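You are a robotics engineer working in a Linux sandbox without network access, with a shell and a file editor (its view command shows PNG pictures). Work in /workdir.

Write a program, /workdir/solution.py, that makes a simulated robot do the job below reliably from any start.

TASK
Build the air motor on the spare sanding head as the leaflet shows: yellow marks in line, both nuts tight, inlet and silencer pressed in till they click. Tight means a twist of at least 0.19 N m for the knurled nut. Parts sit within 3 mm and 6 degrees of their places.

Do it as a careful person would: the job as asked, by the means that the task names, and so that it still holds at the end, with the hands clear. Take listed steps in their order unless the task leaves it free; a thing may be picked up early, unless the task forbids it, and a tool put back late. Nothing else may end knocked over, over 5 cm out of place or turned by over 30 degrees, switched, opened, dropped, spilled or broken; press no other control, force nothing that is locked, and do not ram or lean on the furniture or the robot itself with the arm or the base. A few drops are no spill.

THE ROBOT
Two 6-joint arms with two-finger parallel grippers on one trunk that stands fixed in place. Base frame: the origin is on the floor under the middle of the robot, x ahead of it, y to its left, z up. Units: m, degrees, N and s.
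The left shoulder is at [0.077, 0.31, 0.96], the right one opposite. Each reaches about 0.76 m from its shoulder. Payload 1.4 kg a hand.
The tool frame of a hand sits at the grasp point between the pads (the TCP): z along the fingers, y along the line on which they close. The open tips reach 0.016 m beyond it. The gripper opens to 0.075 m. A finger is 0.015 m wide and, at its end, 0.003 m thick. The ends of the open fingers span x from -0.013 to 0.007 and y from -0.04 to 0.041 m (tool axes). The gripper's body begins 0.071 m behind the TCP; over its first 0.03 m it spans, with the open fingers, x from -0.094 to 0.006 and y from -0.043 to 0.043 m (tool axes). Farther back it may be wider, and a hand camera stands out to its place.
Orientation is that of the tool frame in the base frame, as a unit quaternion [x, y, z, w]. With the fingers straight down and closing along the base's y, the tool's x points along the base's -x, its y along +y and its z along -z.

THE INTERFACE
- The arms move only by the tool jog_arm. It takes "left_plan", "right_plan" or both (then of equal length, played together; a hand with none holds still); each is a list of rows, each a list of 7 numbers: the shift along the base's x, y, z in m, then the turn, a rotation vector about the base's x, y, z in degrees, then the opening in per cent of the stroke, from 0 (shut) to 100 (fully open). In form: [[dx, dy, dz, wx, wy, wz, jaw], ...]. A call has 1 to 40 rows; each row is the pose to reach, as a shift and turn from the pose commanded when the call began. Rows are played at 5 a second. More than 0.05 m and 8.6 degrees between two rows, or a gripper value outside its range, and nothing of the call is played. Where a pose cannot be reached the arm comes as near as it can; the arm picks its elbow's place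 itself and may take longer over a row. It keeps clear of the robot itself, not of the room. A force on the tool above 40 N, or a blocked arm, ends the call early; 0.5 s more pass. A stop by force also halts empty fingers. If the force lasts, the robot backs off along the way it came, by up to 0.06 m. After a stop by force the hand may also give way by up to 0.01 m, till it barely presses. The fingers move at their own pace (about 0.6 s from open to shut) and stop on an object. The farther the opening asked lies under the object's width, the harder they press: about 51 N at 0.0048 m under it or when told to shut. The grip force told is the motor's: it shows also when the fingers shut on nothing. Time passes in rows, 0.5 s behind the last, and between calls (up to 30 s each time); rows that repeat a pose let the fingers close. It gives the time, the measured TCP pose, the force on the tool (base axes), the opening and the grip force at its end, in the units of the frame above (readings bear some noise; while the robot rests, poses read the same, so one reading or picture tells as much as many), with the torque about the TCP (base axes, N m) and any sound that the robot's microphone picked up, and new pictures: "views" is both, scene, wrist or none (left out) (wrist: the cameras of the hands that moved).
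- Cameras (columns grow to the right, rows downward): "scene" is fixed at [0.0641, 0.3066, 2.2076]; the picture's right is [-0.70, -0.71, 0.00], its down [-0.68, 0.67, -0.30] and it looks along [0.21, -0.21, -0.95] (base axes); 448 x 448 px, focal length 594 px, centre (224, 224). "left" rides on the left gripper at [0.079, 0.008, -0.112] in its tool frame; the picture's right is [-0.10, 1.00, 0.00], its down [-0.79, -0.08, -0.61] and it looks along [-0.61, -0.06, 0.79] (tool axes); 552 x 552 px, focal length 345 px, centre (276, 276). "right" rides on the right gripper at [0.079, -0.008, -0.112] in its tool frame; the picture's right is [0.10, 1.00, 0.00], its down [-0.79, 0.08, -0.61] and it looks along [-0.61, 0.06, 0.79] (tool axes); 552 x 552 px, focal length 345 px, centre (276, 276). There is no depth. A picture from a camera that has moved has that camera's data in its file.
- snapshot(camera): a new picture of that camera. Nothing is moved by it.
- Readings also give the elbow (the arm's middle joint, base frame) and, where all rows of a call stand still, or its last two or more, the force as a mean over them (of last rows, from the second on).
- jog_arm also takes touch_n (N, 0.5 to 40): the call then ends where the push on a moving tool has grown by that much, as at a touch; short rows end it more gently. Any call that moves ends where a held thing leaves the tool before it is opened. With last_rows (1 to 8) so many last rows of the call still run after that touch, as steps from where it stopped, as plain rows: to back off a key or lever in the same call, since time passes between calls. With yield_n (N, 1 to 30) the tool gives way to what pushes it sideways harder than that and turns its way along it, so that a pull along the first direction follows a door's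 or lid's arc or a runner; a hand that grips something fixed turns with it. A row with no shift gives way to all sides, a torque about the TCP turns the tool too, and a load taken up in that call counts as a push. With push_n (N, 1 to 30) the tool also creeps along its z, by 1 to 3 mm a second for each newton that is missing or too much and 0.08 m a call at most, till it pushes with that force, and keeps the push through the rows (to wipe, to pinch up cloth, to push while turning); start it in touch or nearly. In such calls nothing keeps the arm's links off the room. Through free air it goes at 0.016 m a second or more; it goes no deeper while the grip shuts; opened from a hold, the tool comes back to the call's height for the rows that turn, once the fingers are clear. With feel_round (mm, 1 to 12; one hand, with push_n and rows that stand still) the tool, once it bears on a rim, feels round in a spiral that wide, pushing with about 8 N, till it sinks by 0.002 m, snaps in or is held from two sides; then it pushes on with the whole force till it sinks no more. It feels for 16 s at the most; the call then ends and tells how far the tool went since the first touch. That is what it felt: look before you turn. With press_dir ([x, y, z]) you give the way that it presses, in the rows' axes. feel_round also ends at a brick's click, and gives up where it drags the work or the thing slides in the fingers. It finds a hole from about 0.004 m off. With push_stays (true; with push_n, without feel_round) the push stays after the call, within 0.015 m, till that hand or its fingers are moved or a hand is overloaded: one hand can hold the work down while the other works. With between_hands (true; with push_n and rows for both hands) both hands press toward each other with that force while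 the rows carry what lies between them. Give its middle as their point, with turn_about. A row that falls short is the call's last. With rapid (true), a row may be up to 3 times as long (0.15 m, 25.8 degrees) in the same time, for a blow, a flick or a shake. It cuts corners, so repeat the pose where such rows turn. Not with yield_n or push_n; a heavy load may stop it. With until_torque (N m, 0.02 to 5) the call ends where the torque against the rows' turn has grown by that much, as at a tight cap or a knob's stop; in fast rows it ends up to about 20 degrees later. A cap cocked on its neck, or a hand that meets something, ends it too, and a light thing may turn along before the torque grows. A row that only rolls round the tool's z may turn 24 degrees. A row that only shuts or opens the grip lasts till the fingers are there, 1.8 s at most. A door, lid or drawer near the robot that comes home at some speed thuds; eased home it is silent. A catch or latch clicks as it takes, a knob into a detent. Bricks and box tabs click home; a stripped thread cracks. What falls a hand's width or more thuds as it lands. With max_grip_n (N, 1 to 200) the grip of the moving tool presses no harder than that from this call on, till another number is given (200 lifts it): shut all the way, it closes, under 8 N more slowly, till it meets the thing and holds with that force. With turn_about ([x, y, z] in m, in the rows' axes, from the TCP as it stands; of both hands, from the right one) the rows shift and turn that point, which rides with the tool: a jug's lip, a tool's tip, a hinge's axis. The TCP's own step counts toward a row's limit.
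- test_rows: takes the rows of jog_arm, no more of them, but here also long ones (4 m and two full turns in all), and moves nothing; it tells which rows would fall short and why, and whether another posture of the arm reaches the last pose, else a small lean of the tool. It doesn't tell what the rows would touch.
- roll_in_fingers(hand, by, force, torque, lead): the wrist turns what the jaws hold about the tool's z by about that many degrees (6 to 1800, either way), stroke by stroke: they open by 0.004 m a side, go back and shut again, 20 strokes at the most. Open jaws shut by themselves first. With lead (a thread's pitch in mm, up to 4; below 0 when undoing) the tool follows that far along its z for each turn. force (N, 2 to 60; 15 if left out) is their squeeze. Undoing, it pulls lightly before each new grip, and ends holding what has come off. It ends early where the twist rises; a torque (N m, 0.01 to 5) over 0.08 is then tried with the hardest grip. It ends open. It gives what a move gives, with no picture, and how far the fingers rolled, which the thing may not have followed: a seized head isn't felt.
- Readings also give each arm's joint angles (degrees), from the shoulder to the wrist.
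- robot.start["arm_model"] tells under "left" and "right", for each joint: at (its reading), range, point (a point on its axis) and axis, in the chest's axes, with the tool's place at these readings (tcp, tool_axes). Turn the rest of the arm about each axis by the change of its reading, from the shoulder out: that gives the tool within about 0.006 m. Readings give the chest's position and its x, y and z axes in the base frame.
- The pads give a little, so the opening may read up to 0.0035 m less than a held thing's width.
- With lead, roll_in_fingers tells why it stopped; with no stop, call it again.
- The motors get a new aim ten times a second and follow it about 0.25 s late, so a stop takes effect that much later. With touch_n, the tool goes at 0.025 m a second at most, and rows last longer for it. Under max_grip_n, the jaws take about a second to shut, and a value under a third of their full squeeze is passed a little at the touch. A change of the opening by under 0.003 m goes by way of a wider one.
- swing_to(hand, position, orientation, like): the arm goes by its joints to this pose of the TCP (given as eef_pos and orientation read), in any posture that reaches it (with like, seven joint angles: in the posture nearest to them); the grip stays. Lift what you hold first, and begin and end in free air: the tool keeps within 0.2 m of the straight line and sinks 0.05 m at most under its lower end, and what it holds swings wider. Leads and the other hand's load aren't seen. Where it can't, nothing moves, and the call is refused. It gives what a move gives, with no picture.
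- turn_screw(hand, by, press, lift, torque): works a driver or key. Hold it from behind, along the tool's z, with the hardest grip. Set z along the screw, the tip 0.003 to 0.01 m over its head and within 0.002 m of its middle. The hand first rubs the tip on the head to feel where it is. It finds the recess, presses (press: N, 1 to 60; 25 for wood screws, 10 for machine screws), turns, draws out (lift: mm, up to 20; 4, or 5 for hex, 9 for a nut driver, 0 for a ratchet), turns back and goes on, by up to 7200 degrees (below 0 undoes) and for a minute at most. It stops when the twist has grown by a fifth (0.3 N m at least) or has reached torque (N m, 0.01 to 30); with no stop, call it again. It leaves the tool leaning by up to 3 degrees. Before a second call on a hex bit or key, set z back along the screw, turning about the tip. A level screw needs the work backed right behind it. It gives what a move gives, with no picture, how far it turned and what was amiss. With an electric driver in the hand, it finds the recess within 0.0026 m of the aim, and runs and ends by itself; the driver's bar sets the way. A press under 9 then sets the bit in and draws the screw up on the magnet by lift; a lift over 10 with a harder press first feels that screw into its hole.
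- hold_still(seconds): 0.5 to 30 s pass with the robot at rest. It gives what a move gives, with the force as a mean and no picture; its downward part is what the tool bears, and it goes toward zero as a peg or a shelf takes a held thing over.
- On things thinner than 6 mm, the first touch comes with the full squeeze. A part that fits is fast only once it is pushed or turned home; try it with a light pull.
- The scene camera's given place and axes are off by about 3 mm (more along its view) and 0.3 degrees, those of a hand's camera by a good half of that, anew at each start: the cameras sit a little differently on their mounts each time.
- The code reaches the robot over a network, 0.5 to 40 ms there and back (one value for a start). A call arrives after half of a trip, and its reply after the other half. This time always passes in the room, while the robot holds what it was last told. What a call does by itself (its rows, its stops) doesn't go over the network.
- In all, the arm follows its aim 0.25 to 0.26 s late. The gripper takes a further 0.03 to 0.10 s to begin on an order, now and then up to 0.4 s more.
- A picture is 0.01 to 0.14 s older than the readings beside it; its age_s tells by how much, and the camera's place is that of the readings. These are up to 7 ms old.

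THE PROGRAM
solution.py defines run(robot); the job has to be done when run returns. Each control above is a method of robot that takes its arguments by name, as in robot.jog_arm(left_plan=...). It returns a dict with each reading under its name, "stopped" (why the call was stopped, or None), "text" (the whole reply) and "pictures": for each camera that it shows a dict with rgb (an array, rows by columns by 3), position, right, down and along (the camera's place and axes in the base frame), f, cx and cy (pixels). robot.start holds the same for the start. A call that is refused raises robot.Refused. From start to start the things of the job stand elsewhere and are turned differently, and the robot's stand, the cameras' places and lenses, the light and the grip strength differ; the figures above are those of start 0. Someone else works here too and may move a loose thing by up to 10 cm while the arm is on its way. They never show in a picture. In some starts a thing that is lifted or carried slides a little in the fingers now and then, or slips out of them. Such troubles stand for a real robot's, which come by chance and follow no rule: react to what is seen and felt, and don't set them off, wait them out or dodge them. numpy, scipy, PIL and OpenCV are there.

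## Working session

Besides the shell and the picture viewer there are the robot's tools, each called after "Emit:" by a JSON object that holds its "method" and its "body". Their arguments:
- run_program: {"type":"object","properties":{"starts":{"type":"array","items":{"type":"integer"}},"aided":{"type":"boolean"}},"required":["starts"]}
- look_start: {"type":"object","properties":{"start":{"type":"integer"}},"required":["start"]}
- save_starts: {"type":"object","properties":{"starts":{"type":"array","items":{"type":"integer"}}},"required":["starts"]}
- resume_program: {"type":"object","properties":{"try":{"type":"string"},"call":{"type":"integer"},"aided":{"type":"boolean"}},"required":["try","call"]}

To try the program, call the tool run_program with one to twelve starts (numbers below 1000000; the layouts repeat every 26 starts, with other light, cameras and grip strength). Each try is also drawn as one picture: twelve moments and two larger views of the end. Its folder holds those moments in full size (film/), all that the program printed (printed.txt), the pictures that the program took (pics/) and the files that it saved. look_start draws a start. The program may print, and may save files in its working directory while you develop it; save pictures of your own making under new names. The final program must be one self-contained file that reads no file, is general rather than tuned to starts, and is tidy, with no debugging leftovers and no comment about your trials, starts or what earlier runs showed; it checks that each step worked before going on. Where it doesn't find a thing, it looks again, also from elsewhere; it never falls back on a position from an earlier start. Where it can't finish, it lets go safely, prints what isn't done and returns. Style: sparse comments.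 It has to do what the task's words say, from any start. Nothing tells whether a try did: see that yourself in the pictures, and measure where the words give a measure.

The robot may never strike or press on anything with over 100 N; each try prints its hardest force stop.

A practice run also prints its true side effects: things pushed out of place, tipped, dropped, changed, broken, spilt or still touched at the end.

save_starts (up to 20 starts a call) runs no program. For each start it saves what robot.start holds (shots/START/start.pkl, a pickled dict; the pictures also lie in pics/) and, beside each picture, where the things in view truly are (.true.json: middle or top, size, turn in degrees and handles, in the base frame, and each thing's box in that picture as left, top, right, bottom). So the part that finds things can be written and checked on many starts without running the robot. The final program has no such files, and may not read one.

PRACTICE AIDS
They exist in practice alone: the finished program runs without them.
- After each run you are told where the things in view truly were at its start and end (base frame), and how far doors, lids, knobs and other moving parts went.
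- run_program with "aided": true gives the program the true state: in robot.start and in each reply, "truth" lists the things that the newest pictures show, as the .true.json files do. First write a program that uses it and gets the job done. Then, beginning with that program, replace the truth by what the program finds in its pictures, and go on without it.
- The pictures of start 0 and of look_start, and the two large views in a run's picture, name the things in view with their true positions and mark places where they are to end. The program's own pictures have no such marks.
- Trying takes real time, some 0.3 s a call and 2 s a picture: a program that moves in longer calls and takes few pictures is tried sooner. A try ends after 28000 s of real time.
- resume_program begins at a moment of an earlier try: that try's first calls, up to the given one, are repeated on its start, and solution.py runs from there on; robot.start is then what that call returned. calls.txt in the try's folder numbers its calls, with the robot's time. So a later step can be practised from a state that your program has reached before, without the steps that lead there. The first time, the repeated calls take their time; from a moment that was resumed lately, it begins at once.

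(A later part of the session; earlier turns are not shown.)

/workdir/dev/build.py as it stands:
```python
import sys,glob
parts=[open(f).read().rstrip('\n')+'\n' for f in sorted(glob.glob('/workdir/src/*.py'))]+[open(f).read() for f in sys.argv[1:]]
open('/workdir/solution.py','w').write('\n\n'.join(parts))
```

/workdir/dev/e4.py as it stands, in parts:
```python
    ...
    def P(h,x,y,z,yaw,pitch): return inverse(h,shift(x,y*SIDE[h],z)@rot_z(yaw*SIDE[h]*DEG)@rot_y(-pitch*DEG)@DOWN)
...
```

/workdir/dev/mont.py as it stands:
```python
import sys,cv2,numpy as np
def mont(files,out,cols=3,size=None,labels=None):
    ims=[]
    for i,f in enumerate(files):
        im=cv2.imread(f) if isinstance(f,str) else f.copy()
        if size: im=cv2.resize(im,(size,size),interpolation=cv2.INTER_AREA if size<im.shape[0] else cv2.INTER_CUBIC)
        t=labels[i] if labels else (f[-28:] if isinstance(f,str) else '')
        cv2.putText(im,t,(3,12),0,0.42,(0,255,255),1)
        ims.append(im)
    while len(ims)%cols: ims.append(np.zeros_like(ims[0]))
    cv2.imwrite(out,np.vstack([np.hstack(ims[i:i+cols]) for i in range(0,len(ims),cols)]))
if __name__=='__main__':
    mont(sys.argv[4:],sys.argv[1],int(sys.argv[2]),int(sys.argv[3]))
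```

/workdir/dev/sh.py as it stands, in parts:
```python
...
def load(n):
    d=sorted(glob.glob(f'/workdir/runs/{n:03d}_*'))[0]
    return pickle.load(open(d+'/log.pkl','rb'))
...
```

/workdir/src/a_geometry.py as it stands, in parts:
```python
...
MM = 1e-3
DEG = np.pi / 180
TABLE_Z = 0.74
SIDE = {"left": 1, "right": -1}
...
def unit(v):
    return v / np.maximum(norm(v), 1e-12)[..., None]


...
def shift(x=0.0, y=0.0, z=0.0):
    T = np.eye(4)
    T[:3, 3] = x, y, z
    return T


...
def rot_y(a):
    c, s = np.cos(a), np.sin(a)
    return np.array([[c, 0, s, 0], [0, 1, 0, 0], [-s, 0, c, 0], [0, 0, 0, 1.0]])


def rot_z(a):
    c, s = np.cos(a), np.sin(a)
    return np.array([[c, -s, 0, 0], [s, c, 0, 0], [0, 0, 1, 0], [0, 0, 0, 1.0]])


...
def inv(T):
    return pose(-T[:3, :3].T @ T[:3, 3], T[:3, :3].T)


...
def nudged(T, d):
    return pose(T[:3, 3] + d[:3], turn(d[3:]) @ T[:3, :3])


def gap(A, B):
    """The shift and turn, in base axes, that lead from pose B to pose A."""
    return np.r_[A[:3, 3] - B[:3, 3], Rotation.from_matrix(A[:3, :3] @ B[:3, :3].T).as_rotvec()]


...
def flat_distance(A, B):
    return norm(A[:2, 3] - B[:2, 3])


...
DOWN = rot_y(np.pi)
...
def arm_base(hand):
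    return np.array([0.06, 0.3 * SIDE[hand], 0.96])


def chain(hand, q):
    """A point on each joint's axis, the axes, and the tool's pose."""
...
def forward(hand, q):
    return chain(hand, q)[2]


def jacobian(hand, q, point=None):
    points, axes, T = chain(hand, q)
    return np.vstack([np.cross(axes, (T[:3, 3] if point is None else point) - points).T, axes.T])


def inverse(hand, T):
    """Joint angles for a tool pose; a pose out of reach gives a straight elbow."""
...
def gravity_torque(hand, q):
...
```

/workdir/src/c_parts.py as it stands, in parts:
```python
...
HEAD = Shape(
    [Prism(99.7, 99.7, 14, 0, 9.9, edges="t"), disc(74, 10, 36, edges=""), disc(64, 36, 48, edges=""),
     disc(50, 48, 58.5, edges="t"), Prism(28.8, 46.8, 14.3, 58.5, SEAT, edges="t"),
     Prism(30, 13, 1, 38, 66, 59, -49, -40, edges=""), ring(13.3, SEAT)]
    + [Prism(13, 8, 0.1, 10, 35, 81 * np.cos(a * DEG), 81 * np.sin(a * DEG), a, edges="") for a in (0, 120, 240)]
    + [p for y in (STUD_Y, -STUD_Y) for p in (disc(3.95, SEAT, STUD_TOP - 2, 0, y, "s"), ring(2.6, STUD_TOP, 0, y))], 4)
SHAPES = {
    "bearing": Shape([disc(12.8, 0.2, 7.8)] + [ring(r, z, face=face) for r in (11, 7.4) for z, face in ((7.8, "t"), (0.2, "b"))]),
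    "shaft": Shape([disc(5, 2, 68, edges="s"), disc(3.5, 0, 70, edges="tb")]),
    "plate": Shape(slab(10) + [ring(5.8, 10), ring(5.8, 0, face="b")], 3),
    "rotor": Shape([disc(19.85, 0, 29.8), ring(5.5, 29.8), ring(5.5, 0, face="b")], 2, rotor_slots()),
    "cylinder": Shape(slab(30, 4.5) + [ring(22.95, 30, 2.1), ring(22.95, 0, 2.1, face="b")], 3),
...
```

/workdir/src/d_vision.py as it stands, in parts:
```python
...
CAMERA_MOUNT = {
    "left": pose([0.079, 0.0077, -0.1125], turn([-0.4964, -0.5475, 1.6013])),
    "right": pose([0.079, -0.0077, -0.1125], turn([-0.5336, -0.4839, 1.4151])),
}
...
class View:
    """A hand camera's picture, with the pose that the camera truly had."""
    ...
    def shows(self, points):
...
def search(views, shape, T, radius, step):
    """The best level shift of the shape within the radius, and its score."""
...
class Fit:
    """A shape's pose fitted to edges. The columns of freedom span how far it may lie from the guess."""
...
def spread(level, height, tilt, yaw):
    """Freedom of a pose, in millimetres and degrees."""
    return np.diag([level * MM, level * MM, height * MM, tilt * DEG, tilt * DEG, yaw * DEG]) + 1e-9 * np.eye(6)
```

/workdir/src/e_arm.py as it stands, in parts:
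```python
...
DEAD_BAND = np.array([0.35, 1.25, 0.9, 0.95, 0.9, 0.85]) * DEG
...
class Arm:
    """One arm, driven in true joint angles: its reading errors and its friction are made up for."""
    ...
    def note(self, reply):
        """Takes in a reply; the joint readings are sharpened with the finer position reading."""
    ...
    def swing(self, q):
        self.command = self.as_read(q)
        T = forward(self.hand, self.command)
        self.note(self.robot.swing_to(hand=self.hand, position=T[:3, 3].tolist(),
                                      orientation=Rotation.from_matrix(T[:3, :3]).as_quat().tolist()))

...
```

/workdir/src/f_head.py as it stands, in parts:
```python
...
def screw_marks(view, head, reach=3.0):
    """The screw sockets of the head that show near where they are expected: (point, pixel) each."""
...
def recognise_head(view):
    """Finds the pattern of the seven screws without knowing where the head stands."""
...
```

```bash
cd /workdir && cat >> dev/lib.py <<'E'
class FakeArm(Arm):
    def __init__(s,h):
        s.hand=h; s.offset=np.array([0,0,0,4.,1,0])*DEG; s.flex=np.zeros(6); s.mount=CAMERA_MOUNT[h]; s.sag=np.zeros(6)
def surveys(): return {int(d.split('start')[1]):d for d in sorted(glob.glob('/workdir/runs/01[0-3]_start*')) if os.path.exists(d+'/log.pkl')}
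def loadlog(d): return [e for e in pickle.load(open(d+'/log.pkl','rb')) if e['h']!='scene']
E
cat > dev/cal3.py <<'E'
from lib import *
out={}
for s,d in surveys().items():
    log=loadlog(d); obs=[]; t=time.time()
    for e in log:
        a=FakeArm(e['h']); v=View(e['p'],forward(a.hand,e['motor']+a.offset)@a.mount,a.mount,e['reply'][e['h']+'_width'])
        f=recognise_head(v)
        if f and f.support>.75:
            marks=screw_marks(v,f.pose,1.5)
            f=Fit([v],HEAD,f.pose,spread(5,5,2,2),(2,1.5),marks=marks)
            obs.append(dict(h=e['h'],motor=e['motor'],reading=e['reading'],command=e['command'],sag=e['sag'],way=e['way'],rel=inv(v.camera)@f.pose,cov=f.covariance,pose=f.pose,n=len(marks),sup=f.support))
    out[s]=obs; print(s,[sum(o['h']==h for o in obs) for h in SIDE],round(time.time()-t,1),np.median([np.sqrt(np.diag(o['cov']))/np.r_[[MM]*3,[DEG]*3] for o in obs],0).round(2))
pickle.dump(out,open('dev/cal3.pkl','wb'))
E
python3 dev/cal3.py
```

```text
4 [7, 9] 6.3 [0.1  0.08 0.16 0.06 0.07 0.04]
0 [7, 8] 6.3 [0.09 0.09 0.14 0.06 0.06 0.04]
1 [8, 7] 5.9 [0.1  0.09 0.17 0.06 0.07 0.04]
10 [5, 3] 6.1 [0.08 0.08 0.18 0.06 0.06 0.04]
11 [7, 11] 5.9 [0.09 0.09 0.16 0.06 0.06 0.04]
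12 [8, 10] 5.8 [0.09 0.08 0.16 0.07 0.07 0.04]
2 [8, 4] 6.2 [0.1  0.12 0.15 0.06 0.06 0.04]
29 [6, 6] 6.0 [0.1  0.11 0.17 0.07 0.07 0.04]
5 [8, 8] 5.7 [0.1  0.09 0.15 0.06 0.07 0.04]
6 [7, 8] 5.7 [0.1  0.08 0.14 0.06 0.06 0.04]
7 [5, 6] 6.3 [0.1  0.09 0.16 0.06 0.06 0.04]
8 [5, 8] 6.7 [0.08 0.1  0.2  0.07 0.06 0.04]
9 [7, 7] 6.3 [0.1  0.11 0.17 0.07 0.07 0.04]
```

```bash
cd /workdir && cat > dev/cal4.py <<'E'
from lib import *
from scipy.optimize import least_squares
D=pickle.load(open('dev/cal3.pkl','rb'))
U=np.r_[[MM]*3,[DEG]*3]
def solve(obs,sig,jn=.05,show=False):
    # params: head 6, per arm: offset6, flex6, mount6, lag6, gain6, base6
    S=np.r_[sig['head'],np.tile(np.r_[[1.5,1.5,1.5,3,3,2],sig['flex'],sig['mount'],sig['lag'],sig['gain'],sig['base']],2)]
    H0=shift(*np.mean([o['pose'][:2,3] for o in obs],0),TABLE_Z)
    W=[]
    for o in obs:
        J=jacobian(o['h'],o['motor'],H0[:3,3]); C=o['cov']*2+(jn*DEG)**2*J@J.T
        W.append(np.linalg.cholesky(np.linalg.inv(C)).T)
    def res(x,raw=False):
        p=x*S; H=nudged(H0,p[:6]*U); r=[]
        for o,w in zip(obs,W):
            a=p[6:42] if o['h']=='left' else p[42:]
            s=np.clip((o['command']-o['sag']-o['reading'])/DEAD_BAND,-1,1)
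            q=o['motor']+(a[:6]+[0,0,0,4,0,0]+a[6:12]*gravity_torque(o['h'],o['motor'])+a[18:24]*s+a[24:30]*(o['motor']-[0,.3,1.7,.6,0,0]))*DEG
            B=shift(*arm_base(o['h']))
            cam=nudged(B,a[30:]*U)@inv(B)@forward(o['h'],q)@nudged(CAMERA_MOUNT[o['h']],a[12:18]*U)
            g=gap(cam@o['rel'],H); r.append(g/U if raw else w@g)
        return np.array(r) if raw else np.r_[np.ravel(r),x]
    x=np.zeros(len(S))
    for it in range(3):
        r=res(x); J=np.array([(res(x+1e-4*e)-r)/1e-4 if s>0 else np.r_[np.zeros(len(r)-len(x)),e] for e,s in zip(np.eye(len(x)),S)]).T
        x-=np.linalg.lstsq(J,r,rcond=None)[0]
    return x*S,res(x,True),(res(x)**2).sum()+np.linalg.slogdet(J.T@J)[1]-2*sum(np.linalg.slogdet(w)[1] for w in W),H0
Z=[0]*6
base=dict(head=[30,30,0,0,0,0],flex=Z,mount=[1.5]*3+[.15]*3,lag=Z,gain=Z,base=Z)
def trial(name,jn=.05,show=False,**k):
    R=[];c=0;P=[]
    for s,obs in D.items():
        p,r,e,H0=solve(obs,{**base,**k},jn); R.append(r); c+=e; P.append(p)
        if show: print(s,(H0[:2,3]*1e3+p[:2]).round(1),p[2:6].round(2),p[6:12].round(1),p[42:48].round(1),np.sqrt((r**2).mean(0)).round(2))
    R=np.vstack(R); print(name,round(c),np.sqrt((R**2).mean(0)).round(2)); P=np.array(P)
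    for i,n in enumerate(['off','flex','mount','lag','gain','base']):
        if n in k or show: print('   ',n,P[:,6+6*i:12+6*i].mean(0).round(2),P[:,42+6*i:48+6*i].mean(0).round(2),P[:,6+6*i:12+6*i].std(0).round(2))
if __name__=='__main__':
    trial('base',show=True)
    trial('jn.1',jn=.1)
    trial('head',head=[30,30,3,.3,.3,2])
    trial('flex',flex=[0,.3,.3,1,1,0])
    trial('lag',lag=[.1]*6)
    trial('gain',gain=[.3]*6)
    trial('basep',base=[2,2,2,.3,.3,0])
E
python3 dev/cal4.py
```

```text
4 [535.   -4.9] [ 0.  0.  0. -0.] [-0.9  0.1  1.  -4.4  0.6 -1.4] [-0.2  0.   1.1 -3.9  0.3  3.8] [1.13 1.12 0.85 0.14 0.23 0.35]
0 [471.8   0.5] [-0.  0. -0.  0.] [-0.1 -0.3  1.3 -0.3  1.2  0.5] [-0.8  0.6 -0.3  1.5  1.5  0.2] [1.03 1.12 1.34 0.17 0.15 0.19]
1 [434.5  51.7] [0. 0. 0. 0.] [-0.1 -0.3  0.8 -3.   0.7 -2.6] [-0.7  0.4  0.8 -2.6  1.8 -3.9] [0.96 0.75 1.12 0.11 0.15 0.18]
10 [449.3  46.1] [ 0. -0. -0.  0.] [ 1.5  0.9 -1.1 -3.9 -2.3  1.8] [ 1.2 -2.   2.7 -9.3 -1.8 -0.4] [0.57 0.92 0.86 0.08 0.07 0.1 ]
11 [ 380.8 -106.3] [ 0.  0. -0.  0.] [ 0.9  0.9  0.4  0.5 -0.2  3. ] [ 1.  -0.7  1.5 -3.2 -2.9  1.3] [1.07 0.58 1.03 0.17 0.18 0.11]
12 [379.9 -99.4] [-0.  0. -0. -0.] [-1.2 -1.   2.  -4.4  1.5 -0.6] [-0.8  0.2  0.1 -1.1  0.7 -5. ] [1.31 1.36 1.57 0.24 0.24 0.14]
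2 [529.2 -50.8] [ 0.  0. -0.  0.] [ 0.8  0.7  0.6 -1.1 -1.4 -1.4] [  2.1  -6.9  10.2 -12.8  -0.9  -0.8] [1.08 1.55 0.9  0.17 0.2  0.37]
29 [538.4 -54. ] [ 0.  0. -0.  0.] [-1.1 -0.6  0.5 -4.7  2.1  1.2] [ 0.1  0.8 -0.5 -2.7 -0.9  1.3] [0.73 0.96 0.73 0.11 0.15 0.17]
5 [ 433.2 -103.9] [0. 0. 0. 0.] [-0.5  0.4  0.1 -2.5  1.1 -0.9] [-0.2  0.1  0.4 -2.7  0.4  2.8] [1.06 1.29 1.32 0.23 0.19 0.14]
6 [423.3 -56.5] [-0.  0.  0. -0.] [-1.5 -0.6  1.5 -1.7  2.   3.9] [-0.4 -0.1  1.2 -0.4 -0.1  3.6] [0.92 0.62 0.86 0.14 0.18 0.19]
7 [492.1  -1.7] [-0.  0.  0. -0.] [-1.3  0.6 -0.1 -4.9  3.7 -0.1] [ 0.6 -0.3  0.4 -4.5 -2.  -3.4] [1.1  1.19 0.77 0.12 0.17 0.31]
8 [404.7  -3.7] [ 0. -0. -0.  0.] [-0.9 -0.8  0.6 -8.6  2.   7.7] [-0.2 -0.2  0.2 -7.3 -0.3 -0. ] [0.96 0.79 0.91 0.19 0.17 0.1 ]
9 [494.   -1.3] [-0. -0. -0.  0.] [-0.8 -0.7  0.9 -6.2  1.2 -1.2] [-0.1  0.4 -0.1 -4.7 -0.6 -3.5] [0.81 0.85 1.28 0.25 0.15 0.13]
base -9986 [1.02 1.05 1.1  0.18 0.18 0.21]
    off [-0.4  -0.06  0.67 -3.46  0.94  0.76] [ 0.11 -0.59  1.37 -4.13 -0.36 -0.3 ] [0.9  0.66 0.74 2.41 1.5  2.7 ]
    flex [0. 0. 0. 0. 0. 0.] [0. 0. 0. 0. 0. 0.] [0. 0. 0. 0. 0. 0.]
    mount [-0.92 -0.98 -1.35 -0.02 -0.02  0.02] [-0.43 -0.07 -1.2   0.11  0.02  0.  ] [1.61 1.64 1.92 0.19 0.13 0.04]
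    lag [0. 0. 0. 0. 0. 0.] [0. 0. 0. 0. 0. 0.] [0. 0. 0. 0. 0. 0.]
    gain [0. 0. 0. 0. 0. 0.] [0. 0. 0. 0. 0. 0.] [0. 0. 0. 0. 0. 0.]
    base [0. 0. 0. 0. 0. 0.] [0. 0. 0. 0. 0. 0.] [0. 0. 0. 0. 0. 0.]
jn.1 -11223 [1.16 1.19 1.21 0.18 0.18 0.21]
head -11048 [0.82 0.82 0.7  0.12 0.15 0.2 ]
flex -10377 [0.78 0.9  0.73 0.17 0.14 0.2 ]
    flex [0.   0.06 0.23 0.14 0.45 0.  ] [0.   0.04 0.32 0.13 1.05 0.  ] [0.   0.09 0.12 0.43 0.77 0.  ]
lag -11026 [0.79 0.75 0.82 0.16 0.14 0.12]
    lag [-0.05  0.02 -0.02 -0.05 -0.03 -0.09] [-0.02  0.01  0.02 -0.08 -0.07 -0.09] [0.05 0.07 0.06 0.06 0.09 0.13]
gain -10756 [0.84 0.77 0.85 0.17 0.14 0.15]
    gain [-0.05  0.25  0.03 -0.25 -0.16 -0.12] [-0.06  0.13 -0.07 -0.33 -0.35 -0.11] [0.23 0.32 0.25 0.18 0.22 0.18]
basep -11085 [0.73 0.81 0.66 0.12 0.13 0.19]
    base [ 0.01  0.43  0.53  0.34 -0.22  0.  ] [-0.11 -0.39 -0.39 -0.22 -0.26  0.  ] [4.17 1.1  1.28 0.2  0.26 0.  ]
```

```bash
cd /workdir && cat >> dev/lib.py <<'E'
NAMES={'ball bearing':'bearing','motor shaft':'shaft','end plate':'plate','rotor':'rotor','motor cylinder':'cylinder','vane':'vane','motor cover':'cover','washer':'washer','knurled nut':'nut','air inlet':'inlet','silencer':'silencer','vane block':'block','parts board':'board'}
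def truths(log):
    out={}
    for e in log:
        for t in e.get('truth') or []:
            if t['name'] in NAMES: out[(t['name'],*t['centre'])]=(NAMES[t['name']],shift(*t['centre'][:2],t['foot_top_z'][0])@rot_z((t['yaw']+90)*DEG))
    return list(out.values())
E
cat > dev/t.py <<'E'
from cal4 import *
for s in (0,4,8,11):
    log=loadlog(surveys()[s]); p,r,e,H0=solve(D[s],base); tr=truths(log)
    print(s,log[0]['reply']['chest position'],log[0]['reply']['chest axes'],{t['name'] for e in log for t in e['truth']}-set(NAMES),log[0]['p']['f'],log[-1]['p']['f'])
    for e in log:
        if e['tag']!='survey': continue
        a=p[6:42] if e['h']=='left' else p[42:]
        m=nudged(CAMERA_MOUNT[e['h']],a[12:18]*U); v=View(e['p'],forward(e['h'],e['motor']+(a[:6]+[0,0,0,4,0,0])*DEG)@m,m,0.002)
        for k,T in tr:
            if k in('plate','cover') and v.shows(T[None,:3,3]).all():
                T2,sc=search([v],SHAPES[k],T,.03,.001); f=Fit([v],SHAPES[k],T2,spread(5,.01,.01,3))
                if f.support>.6: print('  ',e['h'],k,T[:2,3],(gap(f.pose,T)/U).round(1)[[0,1,5]])
E
python3 dev/t.py | awk 'NR%3==1 || /^[0-9]/'
```

```text
0 [-0.0001, -0.0, 0.9601] [[1.0, 0.0, 0.0], [0.0, 1.0, 0.0], [0.0, 0.0, 1.0]] {'leaflet'} 345.1 345.1
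   left plate [0.417 0.172] [-18.5   2.9  -0.4]
   left plate [ 0.344 -0.154] [-18.9   3.8   0.2]
   right plate [ 0.344 -0.154] [-18.7   1.    0.3]
   right plate [0.417 0.172] [-20.2   1.4  -0.6]
   right plate [ 0.344 -0.154] [-21.7   2.8  -0. ]
4 [-0.0, 0.0001, 0.96] [[1.0, 0.0, 0.0], [0.0, 1.0, 0.0], [0.0, 0.0, 1.0]] {'leaflet'} 345.1 345.1
   left plate [0.378 0.269] [-2.7 -0.2 -0.6]
   left plate [ 0.499 -0.216] [-5.3 -1.3  1.2]
   left cover [ 0.395 -0.298] [-5.  -1.3 -0.3]
   right plate [ 0.499 -0.216] [-3.4 -4.   0.3]
   right plate [ 0.499 -0.216] [-5.3 -2.6 -0.2]
   right cover [ 0.395 -0.298] [-4.7 -1.6 -0.5]
8 [-0.0001, -0.0, 0.9601] [[1.0, 0.0, 0.0], [0.0, 1.0, 0.0], [0.0, 0.0, 1.0]] {'leaflet'} 345.1 345.1
   left cover [ 0.467 -0.209] [13.7 -1.4 -0.1]
   left cover [ 0.467 -0.209] [11.9 -1.1 -0.2]
   right cover [ 0.467 -0.209] [12.4 -3.4  0.3]
   right plate [ 0.288 -0.172] [14.3 -1.2 -0.2]
11 [-0.0, 0.0, 0.96] [[1.0, 0.0, 0.0], [0.0, 1.0, 0.0], [0.0, 0.0, 1.0]] {'leaflet'} 345.1 345.1
   left plate [0.23  0.011] [-11.3  -3.7  -0.4]
   right cover [ 0.368 -0.303] [-8.6 -3.5 -0.4]
```

```bash
cd /workdir && cat > dev/cal5.py <<'E'
from lib import *
D=pickle.load(open('dev/cal3.pkl','rb')); U=np.r_[[MM]*3,[DEG]*3]; heads={}
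for s,d in surveys().items():
    if s not in D: continue
    log=loadlog(d); tr=truths(log); H=shift(*np.mean([o['pose'][:2,3] for o in D[s]],0),TABLE_Z)
    for rad in (.04,.004):
        G=[]
        for o in D[s]:
            e=[e for e in log if e['motor'] is not None and np.array_equal(e['motor'],o['motor'])][0]
            v=View(e['p'],H@inv(o['rel']),CAMERA_MOUNT[e['h']],e['reply'][e['h']+'_width'])
            for k,T in tr:
                if k in('plate','cover','cylinder') and v.shows(T[None,:3,3]).all() and flat_distance(T,H)<.3:
                    T2,sc=search([v],SHAPES[k],T,rad,.001); f=Fit([v],SHAPES[k],T2,spread(5,.01,.01,3))
                    if f.support>.65: G.append(gap(f.pose,T)[:2])
        g=np.median(G,0); H=shift(*-g)@H
    print(s,H[:2,3].round(4),len(G),(np.median(np.abs(G-g),0)*1e3).round(1)); heads[s%26]=H
pickle.dump(heads,open('dev/heads.pkl','wb'))
for s in (0,8,2):
  for o in D[s]:
    true=heads[s%26]@inv(o['rel'])@inv(CAMERA_MOUNT[o['h']]); rd=forward(o['h'],o['motor']); g=gap(true,rd)/U
    print(s,o['h'][0],(o['motor']/DEG).round(0),g.round(1),np.r_[rd[:3,:3].T@g[:3],rd[:3,:3].T@g[3:]].round(1),((inverse(o['h'],true)-o['motor'])/DEG).round(1))
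E
python3 dev/cal5.py
```

```text
4 [ 0.5394 -0.0007] 8 [0.1 0.1]
0 [ 0.4897 -0.002 ] 17 [0.1 0.1]
1 [0.4404 0.0475] 9 [0.1 0.3]
10 [0.4403 0.0481] 15 [0.3 0.4]
11 [ 0.3896 -0.1019] 16 [0.3 0.4]
12 [ 0.3901 -0.1019] 26 [0.3 0.4]
2 [ 0.5399 -0.0517] 18 [0.2 0.5]
29 [ 0.54   -0.0517] 23 [0.1 0.4]
5 [ 0.4398 -0.1017] 27 [0.3 0.4]
6 [ 0.4398 -0.0522] 37 [0.2 0.2]
7 [ 0.4901 -0.0012] 17 [0.3 0.5]
8 [ 0.3901 -0.0018] 30 [0.1 0.4]
9 [ 0.49   -0.0019] 14 [0.1 0.5]
0 l [-27.  30.  57.  76.   1.   8.] [ 2.4  8.2 -2.9  2.6  3.3  0.6] [ 1.3  8.6  2.4 -1.5  4.  -0.3] [ 0.8  5.1 -7.7  6.8  0.8 -0.4]
0 l [-34.  22.  74.  77.   0.  19.] [ 2.9 10.7 -0.8  3.3  2.8  0.5] [ 0.  11.1  0.4 -2.5  3.5 -0.3] [ 1.1  3.5 -4.5  5.1  1.2 -0.7]
0 l [-45.  36.  66.  59.  11.  -4.] [ 4.8 13.  -4.5  3.8  2.8  0.9] [ 7.7 11.4  4.6 -0.7  4.7  0.3] [ 1.3  4.  -5.9  6.5  0.6 -0.6]
0 l [-42.  41.  55.  67.   8.   9.] [ 4.6 11.8 -3.3  3.7  2.5  0.5] [ 3.3 12.2  3.4 -1.8  4.1  0.4] [ 1.1  4.9 -7.9  7.3  0.9 -0.8]
0 l [-33.  23.  86.  45.  -8. -23.] [ 1.8  9.8 -6.7  3.2  3.5  0.9] [ 9.6  6.6  3.   0.8  4.6 -1.1] [ 0.9  3.6 -4.8  5.9  0.7 -0.3]
0 l [-44.  32.  70.  57.  12.  40.] [ 5.9 13.  -5.   3.7  2.4  0.4] [-3.2 13.6  5.9 -3.5  2.5  0.9] [ 1.3  3.5 -5.1  5.6  0.7 -1.2]
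0 l [-30.  42.  52.  69.  -8.  34.] [ 3.3 11.3 -4.2  3.1  3.3  0.8] [-3.3 11.9  1.5 -3.4  2.9 -1.1] [ 1.   5.7 -9.6  8.4  1.  -0.5]
0 r [28. 30. 56. 76. -3. -8.] [  1.  -15.2  -7.1  -1.1   5.7  -0.3] [  6.2 -14.5   5.7  -0.8   5.8   0.5] [-2.6  5.3 -7.2  7.5  2.1  1.8]
0 r [ 34.  21.  74.  78.  -2. -19.] [  1.8 -16.5  -1.   -1.9   5.5  -0.5] [  2.7 -16.4   0.6   0.4   5.8   0.4] [-2.9  4.  -4.9  6.5  1.6  2.3]
0 r [ 42.  37.  64.  62. -15. -87.] [  3.5 -19.2  -8.9  -2.5   5.2  -0. ] [-14.  -13.    9.6   5.4   1.8  -1. ] [-2.7  3.7 -5.4  6.8  2.1  2.2]
0 r [ 35.  -5. 125.  17.   1.  -3.] [  3.7 -14.4 -16.7  -2.2   5.6   0.1] [ 14.5 -14.9   8.3  -0.8   5.9   1. ] [-3.4  4.1 -2.8  4.7  3.2  1.9]
0 r [26. 43. 49. 75. 17. 61.] [ -0.  -14.5  -9.5  -1.5   6.   -0.6] [16.9  0.1  3.6 -5.4  1.8  2.6] [ -2.    8.1 -12.7  11.1   1.3   1.3]
0 r [43. 45. 48. 73. -5. 45.] [  5.  -18.7  -7.3  -2.7   5.3   0.1] [19.3 -4.1  6.2 -5.2  2.9 -0.2] [ -2.6   6.1 -10.1   9.5   2.    2.3]
0 r [25. 46. 46. 74. 16. 14.] [ -1.6 -14.8  -6.2  -1.1   5.9  -0.4] [ 12.  -10.7   0.3  -2.6   4.9   2.4] [ -2.    7.4 -12.   10.8   1.7   1.4]
0 r [ 41.  47.  43.  75. -13. -71.] [  1.7 -20.7  -7.5  -2.4   5.4  -0. ] [-10.  -18.1   7.8   4.7   3.5  -0.8] [-2.6  5.2 -8.5  8.6  2.1  2.3]
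8 l [-34.  21.  74.  76.   0.  19.] [ -2.3 -13.9   2.5  -2.3  -4.2   7.2] [ -1.6 -14.1  -1.6   0.   -5.   -7.1] [-2.1 -3.7  4.5 -5.4  2.4  9. ]
8 l [-41.  15.  90.  75.  -4.  31.] [ -3.2 -14.3  -1.9  -1.4  -4.6   7. ] [  0.5 -14.6   2.7   1.   -5.1  -6.6] [-2.5 -3.5  4.  -5.4  2.3  9.4]
8 l [-33.  32.  74.  75. -18. -64.] [-7.9 -6.9 -0.3  0.1 -3.3  6.6] [-7.3 -6.7  3.4 -5.  -0.4 -5.5] [-2.  -4.6  6.8 -7.5  2.2  8.9]
8 l [-36.  22.  81.  69. -10. -20.] [ -6.6 -12.1   1.   -1.4  -3.4   6.9] [ -6.5 -12.1   1.7  -3.3  -3.8  -6. ] [-2.3 -3.8  5.  -6.1  2.6  9. ]
8 l [-43.  14.  84.  71.   1.  48.] [ -2.2 -16.    4.3  -3.1  -3.6   7.1] [  3.1 -16.2  -2.6   2.4  -4.2  -7. ] [-2.6 -2.9  3.2 -4.5  2.6  9.3]
8 r [ -7.  -1. 110.  75.  -2.   7.] [ 0.7 -2.  -1.9 -0.1 -4.  -0.5] [-0.8 -2.   1.9  0.1 -4.   0.6] [-0.7 -3.4  2.9 -3.4  0.3  0.2]
8 r [ 34.  22.  74.  76.  -2. -19.] [ 0.   7.2  4.4  1.7 -3.2 -0.5] [-2.6  7.  -4.  -0.7 -3.5  0.6] [ 1.1 -2.5  2.5 -3.4 -0.7 -1.5]
8 r [ 41.  14.  92.  75.   2. -31.] [-0.9  8.4  1.4  1.8 -3.2 -0.5] [-0.5  8.4 -1.2 -1.3 -3.5  0.3] [ 1.5 -2.3  2.  -3.3 -0.8 -2. ]
8 r [ 53.  10. 102.  54. -18. -99.] [-5.3  7.1  8.2  2.4 -2.3 -0.4] [ 6.5  3.5 -9.5 -3.1 -0.   1.3] [ 1.8 -2.2  1.6 -2.  -1.  -2.1]
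8 r [ 31.   6. 100.  58.  16.  56.] [-1.8  7.9  7.7  1.6 -3.1 -0.3] [-10.2   1.6  -4.2   3.   -1.7  -0.8] [ 1.6 -2.8  2.  -3.2 -0.8 -1.7]
8 r [ 26.  16.  90.  66.  13. -86.] [-2.1  1.7  4.7  1.1 -3.2 -0.4] [ 3.5 -0.1 -4.1 -3.3 -0.7 -0.5] [ 0.6 -3.3  3.5 -3.7 -0.6 -0.9]
8 r [53. 12. 94. 60. -8. 34.] [-5.5 12.   5.5  2.4 -2.2 -0.3] [-12.3   5.   -5.3   2.1  -2.5   0.7] [ 2.1 -1.4  0.9 -2.4 -1.  -2.3]
8 r [37. 33. 72. 69. 10.  5.] [-0.5  8.2  1.7  1.7 -3.  -0.3] [-5.3  6.5 -0.1  0.7 -3.4 -0.3] [ 1.1 -2.6  3.5 -4.5 -0.6 -1.3]
2 l [-27.  30.  57.  75.   1.   7.] [ 0.8  6.  -3.6  0.8  3.8 -1.1] [2.4 6.  2.9 0.9 3.8 0.8] [ 1.2  4.2 -6.1  5.6 -1.6 -2. ]
2 l [-33.  40.  59.  54.  -8. -22.] [-0.9  8.4 -6.5  1.5  3.9 -1. ] [ 9.8  3.5  2.4  2.7  3.3 -0.1] [ 1.2  3.7 -5.8  6.4 -1.7 -1.6]
2 l [-12.  44.  57.  63. -39. -61.] [-1.   6.9 -1.9 -0.2  3.5 -0.2] [ 6.5  0.3 -3.3  2.7  0.4 -2.2] [ 1.1  4.2 -7.3  7.3 -1.2 -1.4]
2 l [-40.  27.  81.  39.   5.  20.] [ 1.  10.8 -8.5  2.1  3.6 -1.5] [ 6.3 11.4  4.7 -0.1  4.2  1.3] [ 1.6  2.4 -3.1  4.6 -2.1 -2.4]
2 l [-28.  42.  48.  66. -14. -19.] [-0.1  7.3 -4.7  1.   3.6 -0.8] [ 7.1  4.8  1.2  2.2  3.1 -0.5] [ 1.1  5.  -8.3  7.4 -1.4 -1.5]
2 l [-32.  27.  76.  49.  -9. -40.] [-1.5  9.1 -8.1  1.3  4.  -1.1] [11.9 -0.2  3.1  3.7  2.2 -0.2] [ 1.4  2.7 -3.5  5.2 -2.  -1.9]
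2 l [-36.  21.  93.  28.  -0.  11.] [ 0.5 10.7 -9.4  2.1  3.6 -1.8] [ 8.6 10.7  3.8  0.6  4.3  1.2] [ 1.6  2.4 -2.9  4.7 -2.2 -2.6]
2 l [-33.  48.  43.  66.  -2.  52.] [ 1.5  9.  -5.7  1.5  3.4 -1.6] [-3.2  9.7  3.4 -2.2  3.2  1.1] [  1.3   6.4 -11.4   8.8  -1.5  -2.5]
2 r [28. 29. 58. 74. -3. -7.] [-3.  11.1  5.1  1.6 -5.4  1.1] [-2.5 11.5 -4.6 -0.1 -5.6 -1.1] [ 2.  -5.6  8.2 -8.  -1.4 -0.4]
2 r [15. 34. 62. 74. 19. 72.] [ 0.1  7.3  3.8  0.8 -6.1  0.6] [-8.1 -0.1 -1.   5.5 -1.  -2.6] [ 1.3 -6.4  9.9 -9.7 -1.  -0.5]
2 r [14. 38. 59. 72. 18. 26.] [-1.1  6.   2.5  0.5 -5.9  0.5] [-3.6  5.5 -0.3  3.1 -4.4 -2.5] [ 1.2 -6.7 10.4 -9.7 -1.2 -0.5]
2 r [ 32.  30.  74.  60. -11. -61.] [-6.  11.5  6.3  1.8 -4.6  1.3] [ 8.9  7.9 -8.1 -4.2 -2.9 -0.6] [ 2.1 -4.6  6.5 -6.7 -1.2 -0.4]
```

```bash
cd /workdir && python3 - <<'E'
s=open('dev/cal4.py').read()
s=s.replace("def solve(obs,sig,jn=.05,show=False):","HEADS=pickle.load(open('dev/heads.pkl','rb'))\ndef solve(obs,sig,jn=.05,s=0):").replace("H0=shift(*np.mean([o['pose'][:2,3] for o in obs],0),TABLE_Z)","H0=HEADS[s%26]")
s=s.replace("solve(obs,{**base,**k},jn)","solve(obs,{**base,**k},jn,s)").replace("+[0,0,0,4,0,0]","").replace("[1.5,1.5,1.5,3,3,2]","[1,1,1,4,3,4]")
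s=s.replace("base=dict(head=[30,30,0,0,0,0],flex=Z,mount=[1.5]*3+[.15]*3,lag=Z,gain=Z,base=Z)","base=dict(head=Z,flex=Z,mount=[1.5]*3+[.15]*3,lag=Z,gain=Z,base=[20,20,10,0,0,0])")
s=s.replace("print(s,(H0[:2,3]*1e3+p[:2]).round(1),p[2:6].round(2),p[6:12].round(1),p[42:48].round(1),np.sqrt((r**2).mean(0)).round(2))","[print(s,p[o:o+6].round(1),p[o+30:o+33].round(1),(-jacobian('left',np.array([0,0,90,90,0,0])*DEG)[:3]@p[o:o+6]*DEG*1e3).round(1)) for o in (6,42)]")
s=s[:s.index("if __name__")]+"""if __name__=='__main__':
    trial('base',show=True)
    trial('jn.1',jn=.1)
    trial('head',head=[0,0,0,.3,.3,0])
    trial('flex',flex=[0,.1,.2,.5,.5,0])
    trial('lag',lag=[.1]*6)
    trial('gain',gain=[.2]*6)
    trial('mount',mount=[2]*3+[.3]*3)
"""
open('dev/cal4.py','w').write(s)
E
python3 dev/cal4.py
```

```text
4 [-0.3  0.7  1.3 -1.4  0.5 -2. ] [-1.2  2.   7.5] [-3.  -1.7  8.1]
4 [-0.3 -0.1  1.2  0.1  0.3  3.9] [ 4.3  5.1 -0.6] [4.4 3.1 3.9]
0 [-0.   0.3  0.1  4.2  1.2  0.4] [15.  -0.5 -0.6] [17.6 -3.  -1.8]
0 [-0.5  0.3 -0.5  5.8  1.5 -0.1] [20.6 -4.5 -3.5] [22.5 -2.7 -4.9]
1 [-0.2 -0.   0.2  1.3  0.7 -2.6] [ 5.1 -3.  -1. ] [ 6.  -3.4 -0.2]
1 [-0.6  0.4  0.7  1.5  1.8 -4.1] [ 6.6 -5.  -0.3] [ 8.2 -6.1  2.7]
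10 [ 0.8 -0.7  1.1 -0.3 -2.2  2.4] [-0.5  0.7 -1.4] [3.  5.  1.4]
10 [ 0.1  0.1  0.5 -5.1 -1.5  0.7] [-20.4   3.8   3.6] [-19.7   4.5   6.1]
11 [-0.4 -0.   0.7  5.2 -0.3  4.3] [21.4  7.9 -1.8] [24.1  5.6 -1.8]
11 [ 0.9 -0.3  0.4  1.5 -2.9  1.4] [ 6.6  3.8 -2.5] [ 7.8  6.2 -0.7]
12 [-0.1  0.4  0.5 -0.3  1.5 -1.7] [-2.3 -4.2  0.9] [-0.4 -5.4  3.5]
12 [-0.5 -0.4  0.5  3.2  0.7 -5.3] [13.8 -2.7 -3.5] [15.4 -4.2 -2.1]
2 [ 0.4  0.3  1.1  2.8 -1.3 -1.1] [13.9  1.4  1.1] [14.6  1.4  2.9]
2 [-0.4 -0.4  0.9 -5.9 -0.4  1.6] [-24.5   7.    3. ] [-21.3   4.    6.4]
29 [-0.3  0.1  0.  -0.9  2.   0.5] [-6.3 -1.4  2.2] [-4.  -4.3  1.2]
29 [ 0.4  0.3  0.6  0.8 -0.9  1. ] [4.3 1.5 2.3] [4.8 2.  2.6]
5 [-0.2  0.5  0.7  0.9  1.1 -1.2] [ 4.4 -0.2  4.5] [ 5.4 -3.5  3.5]
5 [-0.6  0.   0.2  1.6  0.4  3.1] [ 5.8  4.5 -2.2] [ 7.3  3.4 -0.5]
6 [-0.9 -0.2  1.3  2.   1.8  3.4] [11.3  2.9  2.3] [12.7  0.8  2.4]
6 [-0.2 -0.3  1.2  3.8 -0.1  3.4] [18.1  3.4 -2. ] [20.1  3.7  0. ]
7 [-0.6  0.6  0.6 -1.7  3.6 -0.7] [-5.3 -3.   3. ] [-6.1 -8.5  5.3]
7 [ 0.2 -0.8  1.6 -1.2 -1.9 -2.9] [-2.4  4.8  2.4] [1.2 2.6 3.7]
8 [-0.8  0.4 -0.4 -4.8  2.   7.6] [-19.9   4.4   1.4] [-21.9   3.    3.7]
8 [-0.1 -0.2  0.7 -3.8 -0.3 -0.2] [-13.8   1.4   2.1] [-13.3   1.3   4.5]
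9 [-0.1  0.   0.8 -2.8  1.1 -1.9] [-10.5  -2.8   5.6] [-9.4 -4.3  4.9]
9 [ 0.   0.2  0.4 -1.  -0.6 -3.6] [-2.9 -0.5  1.1] [-3.1 -1.   2.7]
base -10783 [0.94 0.96 0.98 0.16 0.16 0.2 ]
    off [-0.2   0.19  0.61  0.32  0.9   0.57] [-0.12 -0.09  0.64  0.12 -0.31 -0.08] [0.45 0.37 0.5  2.7  1.45 2.9 ]
    flex [0. 0. 0. 0. 0. 0.] [0. 0. 0. 0. 0. 0.] [0. 0. 0. 0. 0. 0.]
    mount [-0.97 -0.8  -0.87  0.01 -0.03  0.02] [-0.67 -0.36 -1.23  0.08  0.02  0.01] [0.87 1.17 1.12 0.09 0.12 0.03]
    lag [0. 0. 0. 0. 0. 0.] [0. 0. 0. 0. 0. 0.] [0. 0. 0. 0. 0. 0.]
    gain [0. 0. 0. 0. 0. 0.] [0. 0. 0. 0. 0. 0.] [0. 0. 0. 0. 0. 0.]
    base [1.92 0.34 1.83 0.   0.   0.  ] [ 1.24  1.75 -0.02  0.    0.    0.  ] [11.04  3.28  2.69  0.    0.    0.  ]
jn.1 -11668 [1.08 1.12 1.07 0.16 0.16 0.2 ]
head -11177 [0.76 0.83 0.67 0.12 0.15 0.2 ]
flex -11013 [0.72 0.85 0.75 0.15 0.13 0.2 ]
    flex [0.   0.03 0.15 0.19 0.32 0.  ] [0.   0.04 0.18 0.26 0.6  0.  ] [0.   0.04 0.06 0.26 0.41 0.  ]
lag -11587 [0.74 0.7  0.78 0.14 0.12 0.12]
    lag [-0.05  0.01 -0.03 -0.06 -0.04 -0.09] [-0.03  0.01  0.01 -0.09 -0.06 -0.1 ] [0.03 0.04 0.06 0.04 0.05 0.13]
gain -11329 [0.77 0.75 0.85 0.15 0.12 0.14]
    gain [-0.03  0.08  0.04 -0.19 -0.1  -0.12] [-0.04  0.13 -0.05 -0.27 -0.2  -0.12] [0.11 0.11 0.13 0.14 0.12 0.15]
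mount -10741 [0.92 0.95 0.98 0.16 0.16 0.2 ]
    mount [-1.03 -0.78 -1.12  0.02 -0.03  0.03] [-0.7  -0.3  -1.39  0.09  0.03  0.02] [0.9  1.15 1.42 0.12 0.14 0.06]
```

```bash
cd /workdir && cat > dev/cal6.py <<'E'
from lib import *
D=pickle.load(open('dev/cal3.pkl','rb')); HEADS=pickle.load(open('dev/heads.pkl','rb')); U=np.r_[[MM]*3,[DEG]*3]
JH=jacobian('left',np.array([0,0,90,90,0,0])*DEG)[:3]
# linearise round the offsets-only fit, then compare feature sets by evidence
sets=[]
for s,ob in D.items():
  for h in SIDE:
    obs=[o for o in ob if o['h']==h]; H=HEADS[s%26]; off=np.zeros(6)
    for it in range(4):
        r=[gap(H,shift(*-JH@off)@forward(h,o['reading']+off)@CAMERA_MOUNT[h]@o['rel']) for o in obs]
        J=[jacobian(h,o['reading']+off,H[:3,3]+JH@off) for o in obs]; Jo=[j-np.vstack([JH,0*JH]) for j in J]
        if it<3: off=off+np.linalg.lstsq(np.vstack([j/U[:,None]*np.array([1,1,1,5,5,5])[:,None] for j in Jo]),np.ravel([x/U*[1,1,1,5,5,5] for x in r]),rcond=None)[0]
    F=[]
    for o,j,jo in zip(obs,J,Jo):
        q=o['reading']+off; pts,ax,T=chain(h,q); cam=T@CAMERA_MOUNT[h]; R=T[:3,:3]
        def rig(R,p): return np.block([[R,np.cross(R.T,H[:3,3]-p).T],[0*R,R]])*U
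        g=gravity_torque(h,q); g[5]=np.cross(T[:3,0]*.02,[0,0,-9.81])@ax[5]
        sd=np.clip((o['command']-o['sag']-o['reading'])/DEAD_BAND,-1,1); sg=np.tanh(g/.03)
        F.append(dict(off=jo*DEG,base=rig(np.eye(3),arm_base(h)),mount=rig(R,cam[:3,3]),flex=j*g*DEG,lag=j*sd*DEG,lagf=j*sd*(1-abs(sg))*DEG,play=j*sg*DEG,gain=j*(q-[0,.3,1.5,1,0,0])*DEG,head=np.diag(U),
          scale=np.r_[H[:3,3]-cam[:3,3],0,0,0][:,None]*.01,links=np.vstack([np.c_[unit(pts[2]-pts[1]),unit(pts[3]-pts[2]),unit(pts[4]-pts[3])],np.zeros((3,3))])*MM))
    sets.append((obs,F,np.ravel([x+jo@off for x,jo in zip(r,Jo)]),J))
from scipy.linalg import block_diag
from scipy.optimize import minimize
def trial(keys,show=True):
    A=[np.hstack([np.vstack([f[k] for f in F]) for k in keys]) for _,F,_,_ in sets]; n=A[0].shape[1]
    mu=np.zeros(n); var=np.ones(n)*2; jn=np.ones(6)*.1**2
    for it in range(150):
        X=[];V=[];ev=0;E=[];R=[];Hm=np.eye(n)*.1;gm=np.zeros(n)
        for a,(obs,F,y,J) in zip(A,sets):
            C=a@np.diag(var)@a.T+block_diag(*[o['cov']+j@np.diag(jn)@j.T*DEG**2 for o,j in zip(obs,J)]); Ci=np.linalg.inv(C); al=Ci@(y-a@mu)
            x=var*(a.T@al); X.append(x); V.append(var-var**2*np.einsum('ij,ij->j',a,Ci@a)); ev+=al@(y-a@mu)+np.linalg.slogdet(C)[1]; Hm+=a.T@Ci@a; gm+=a.T@Ci@y
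            B=block_diag(*J)*DEG; jj=np.tile(jn,len(obs)); E.append(((jj*(B.T@al))**2+jj-jj**2*np.einsum('ij,ij->j',B,Ci@B)).reshape(-1,6)); R.append((y-a@(mu+x)).reshape(-1,6)/U)
        var=(np.array(X)**2+V).mean(0); jn=np.vstack(E).mean(0); mu=np.linalg.solve(Hm,gm)
    print(keys,round(ev),'jn',np.sqrt(jn).round(3),np.sqrt((np.vstack(R)**2).mean(0)).round(2)); i=0
    for k in keys:
        m=sets[0][1][0][k].shape[1]
        if show: print('   ',k,mu[i:i+m].round(2),np.sqrt(var[i:i+m]).round(2))
        i+=m
b=['off','base','mount']
for k in (['lag'],['lag','flex'],['lag','play'],['lag','flex','play'],['lagf','flex','play']): trial(b+k,False)
trial(b+['lag','lagf','flex','play','gain','head','scale','links'])
E
python3 dev/cal6.py
```

```text
['off', 'base', 'mount', 'lag'] -12792 jn [0.042 0.044 0.068 0.073 0.096 0.088] [0.62 0.75 0.54 0.12 0.1  0.09]
['off', 'base', 'mount', 'lag', 'flex'] -12943 jn [0.051 0.046 0.038 0.072 0.053 0.078] [0.51 0.55 0.41 0.08 0.08 0.09]
['off', 'base', 'mount', 'lag', 'play'] -12866 jn [0.047 0.048 0.057 0.072 0.067 0.083] [0.6  0.59 0.5  0.09 0.09 0.09]
['off', 'base', 'mount', 'lag', 'flex', 'play'] -12948 jn [0.051 0.046 0.036 0.071 0.051 0.077] [0.51 0.53 0.41 0.08 0.08 0.09]
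['off', 'base', 'mount', 'lagf', 'flex', 'play'] -12517 jn [0.044 0.079 0.07  0.083 0.11  0.168] [0.79 0.71 0.73 0.12 0.13 0.15]
['off', 'base', 'mount', 'lag', 'lagf', 'flex', 'play', 'gain', 'head', 'scale', 'links'] -13014 jn [0.051 0.041 0.042 0.06  0.05  0.067] [0.47 0.5  0.39 0.08 0.07 0.08]
    off [-0.43  0.41  0.39  0.52  0.22  1.77] [0.37 0.05 0.32 3.09 1.4  2.84]
    base [ 0.28 -0.81  0.3  -0.04 -0.48  0.31] [0.44 0.95 0.21 0.33 0.2  0.03]
    mount [-0.4   2.95 -0.72  0.04  0.01  1.61] [1.21 0.66 1.33 0.09 0.1  0.39]
    lag [-0.09 -0.09 -0.02 -0.07 -0.14 -0.2 ] [0.   0.02 0.01 0.02 0.02 0.13]
    lagf [-0.09  0.    0.   -0.09 -0.02  0.07] [0.   1.41 1.41 0.12 0.04 0.01]
    flex [0.   0.05 0.26 0.18 0.39 0.1 ] [1.41 0.   0.01 0.03 0.27 0.25]
    play [ 0.   -0.23 -1.52  0.04  0.03 -0.02] [1.41 0.06 0.03 0.01 0.02 0.01]
    gain [ 0.09  0.14  0.22  0.08 -0.32 -0.04] [0.03 0.02 0.02 0.12 0.14 0.03]
    head [ 0.28 -0.81  0.3   0.06 -0.17  0.01] [0.44 0.95 0.21 0.03 0.03 0.06]
    scale [0.27] [0.12]
    links [-1.19 -1.19  0.71] [0.2  0.46 0.17]
```

```bash
cd /workdir && sed -i '/^for k in (\[.lag/d; /^trial(b+/d' dev/cal6.py && sed -i 's/base=rig(np.eye(3),arm_base(h)),/base=rig(np.eye(3),arm_base(h))[:,:3],tilt=rig(np.eye(3),arm_base(h))[:,3:5],/; s/mount=rig(R,cam\[:3,3\]),/mount=rig(R,cam[:3,3])[:,:5],/' dev/cal6.py && cat >> dev/cal6.py <<'E'
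trial(b+['lag','flex'])
trial(b+['lag','flex','tilt'])
E
python3 dev/cal6.py
```

```text
['off', 'base', 'mount', 'lag', 'flex'] -12617 jn [0.06  0.072 0.081 0.065 0.11  0.111] [0.68 0.9  0.76 0.15 0.09 0.12]
    off [-0.13 -0.44 -1.55  0.71  0.31  0.2 ] [0.38 0.1  0.36 3.1  1.49 2.91]
    base [2.58 0.58 6.47] [0.64 1.32 0.75]
    mount [-0.7  -0.53 -0.08  0.05  0.  ] [1.1  1.12 1.62 0.06 0.1 ]
    lag [-0.16 -0.09 -0.03 -0.09 -0.16 -0.15] [0.01 0.03 0.02 0.03 0.02 0.13]
    flex [0.   0.05 0.35 0.18 0.58 0.99] [1.41 0.01 0.01 0.03 0.12 0.29]
['off', 'base', 'mount', 'lag', 'flex', 'tilt'] -12936 jn [0.051 0.047 0.038 0.072 0.053 0.077] [0.52 0.55 0.42 0.08 0.08 0.09]
    off [-0.12  0.09 -0.34  0.6   0.23  0.21] [0.39 0.09 0.35 3.12 1.37 2.92]
    base [0.99 0.4  0.64] [0.91 1.31 0.23]
    mount [-0.69 -0.52  0.33  0.04 -0.01] [1.15 1.09 1.5  0.08 0.1 ]
    lag [-0.18 -0.1  -0.05 -0.1  -0.15 -0.18] [0.   0.02 0.01 0.03 0.02 0.13]
    flex [0.   0.04 0.12 0.35 1.4  0.66] [1.41 0.   0.01 0.03 0.33 0.41]
    tilt [ 0.   -0.73] [0.33 0.2 ]
```

```bash
cd /workdir
cat > dev/t.py <<'E'
from lib import *
X=[];Y=[]
for s,d in surveys().items():
    x=[]
    for e in loadlog(d):
        h=e['h']; W=np.r_[e['reply'][h+'_force'],e['reply'][h+'_ft_torque']]; x.append(e['command']-e['reading']); Y.append(jacobian(h,e['reading']).T@W)
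    X+=x; x=np.abs(x)/DEG; print(s,np.median(x[:15],0).round(2),np.median(x[15:],0).round(2))
X=np.array(X);Y=np.array(Y)
for j in range(6):
    p=np.polyfit(X[:,j],Y[:,j],1); print(j,p.round(2),np.std(Y[:,j]-np.polyval(p,X[:,j])).round(3))
E
python3 dev/t.py
cat > dev/e5.py <<'E'
import pickle,time
def run(robot):
    arms={h:Arm(robot,h) for h in SIDE}; log=[]; rng=np.random.default_rng(0)
    for h,a in arms.items():
        a.offset*=0; a.swing(inverse(h,shift(.5,.25*SIDE[h],.95)@rot_y(-25*DEG)@DOWN))
    def both(f,tag,**k):
        plan={}; before={h:(a.reading.copy(),a.command.copy(),np.array(a.reply[h+'_eef_pos'])) for h,a in arms.items()}; cmds={}
        for h,a in arms.items():
            cmds[h]=f(a); o=forward(h,a.command); plan[h+'_plan']=[(np.r_[gap(forward(h,c),o)/[1,1,1,DEG,DEG,DEG],100]).tolist() for c in cmds[h]]; a.command=cmds[h][-1]
        r=robot.jog_arm(**plan)
        for h,a in arms.items():
            a.note(r); log.append(dict(h=h,tag=tag,before=before[h],cmds=cmds[h],reading=a.reading,pos=np.array(r[h+'_eef_pos']),t=r['time_s'],**k))
    D=DEAD_BAND; sg=np.array([1,1,1,-1,1,1])
    for name,prof in dict(fast=[-2,-2,1,1],ramp=[-2,-2,.0,.33,.66,1,1],ease=[-2,-2,.3,.7,.9,1,1]).items():
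        for i in range(9):
            d=rng.uniform(-.4,.4,6)*DEG
            if i==0: c={h:a.reading.copy() for h,a in arms.items()}
            both(lambda a:[c[a.hand]+d+sg*D*p for p in prof],name)
    both(lambda a:[a.reading.copy()]*2,'centre')
    for n in (1,2,6):
      for js in ([0,1,3],[4,2],[5,3]):
        for A in {1:[.9,1.1,1.3,1.5,1.7,1.9,2.2],2:[.9,1.1,1.3,1.5,1.7],6:[.7,.9,1.1,1.3]}[n]:
            m=np.zeros(6); m[js]=1; m[0]*=2
            for s in (1,1,-1,-1): both(lambda a:[a.reading+s*m*A*D]*n+[a.reading.copy()],'pulse',n=n,js=js,A=A,s=s)
    pickle.dump(log,open('fr.pkl','wb'))
E
python3 dev/build.py dev/e5.py
```

```text
4 [0.36 1.33 1.09 0.94 0.84 1.04] [0.35 1.32 0.91 0.77 0.64 0.92]
0 [0.33 1.29 0.89 0.86 0.9  0.84] [0.32 1.33 0.91 0.64 0.96 0.96]
1 [0.35 1.3  0.82 0.91 0.88 0.94] [0.38 1.38 1.14 0.95 1.02 1.  ]
10 [0.38 1.11 0.95 1.23 0.91 1.  ] [0.34 1.16 0.84 0.89 0.93 1.02]
11 [0.41 1.44 0.8  0.87 0.96 0.95] [0.37 1.22 0.92 0.82 0.98 1.22]
12 [0.29 1.34 1.06 1.09 0.73 1.19] [0.38 1.39 0.8  0.95 0.83 1.05]
2 [0.28 1.58 1.   1.01 0.8  1.17] [0.39 1.33 0.97 0.67 0.88 0.9 ]
29 [0.28 1.46 0.97 0.72 0.79 0.93] [0.3  1.32 1.04 0.96 0.66 0.83]
5 [0.21 1.46 0.94 1.02 0.76 0.89] [0.34 1.41 1.   0.9  0.94 0.93]
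6 [0.38 1.28 0.99 0.91 0.9  0.85] [0.45 1.23 0.92 1.05 0.79 1.01]
7 [0.39 1.41 0.86 0.66 0.72 0.85] [0.45 1.08 0.86 0.93 0.97 1.16]
8 [0.33 1.2  0.85 1.01 0.94 0.83] [0.45 1.2  0.91 0.96 0.83 1.06]
9 [0.41 1.09 0.77 0.85 0.9  1.11] [0.36 1.06 0.8  0.9  0.9  1.01]
0 [-24.22   0.01] 0.272
1 [20.24  0.28] 0.422
2 [-68.02  -0.08] 0.752
3 [4.89 0.13] 1.126
4 [-1.65  0.  ] 0.124
5 [-2.95 -0.  ] 0.115
```

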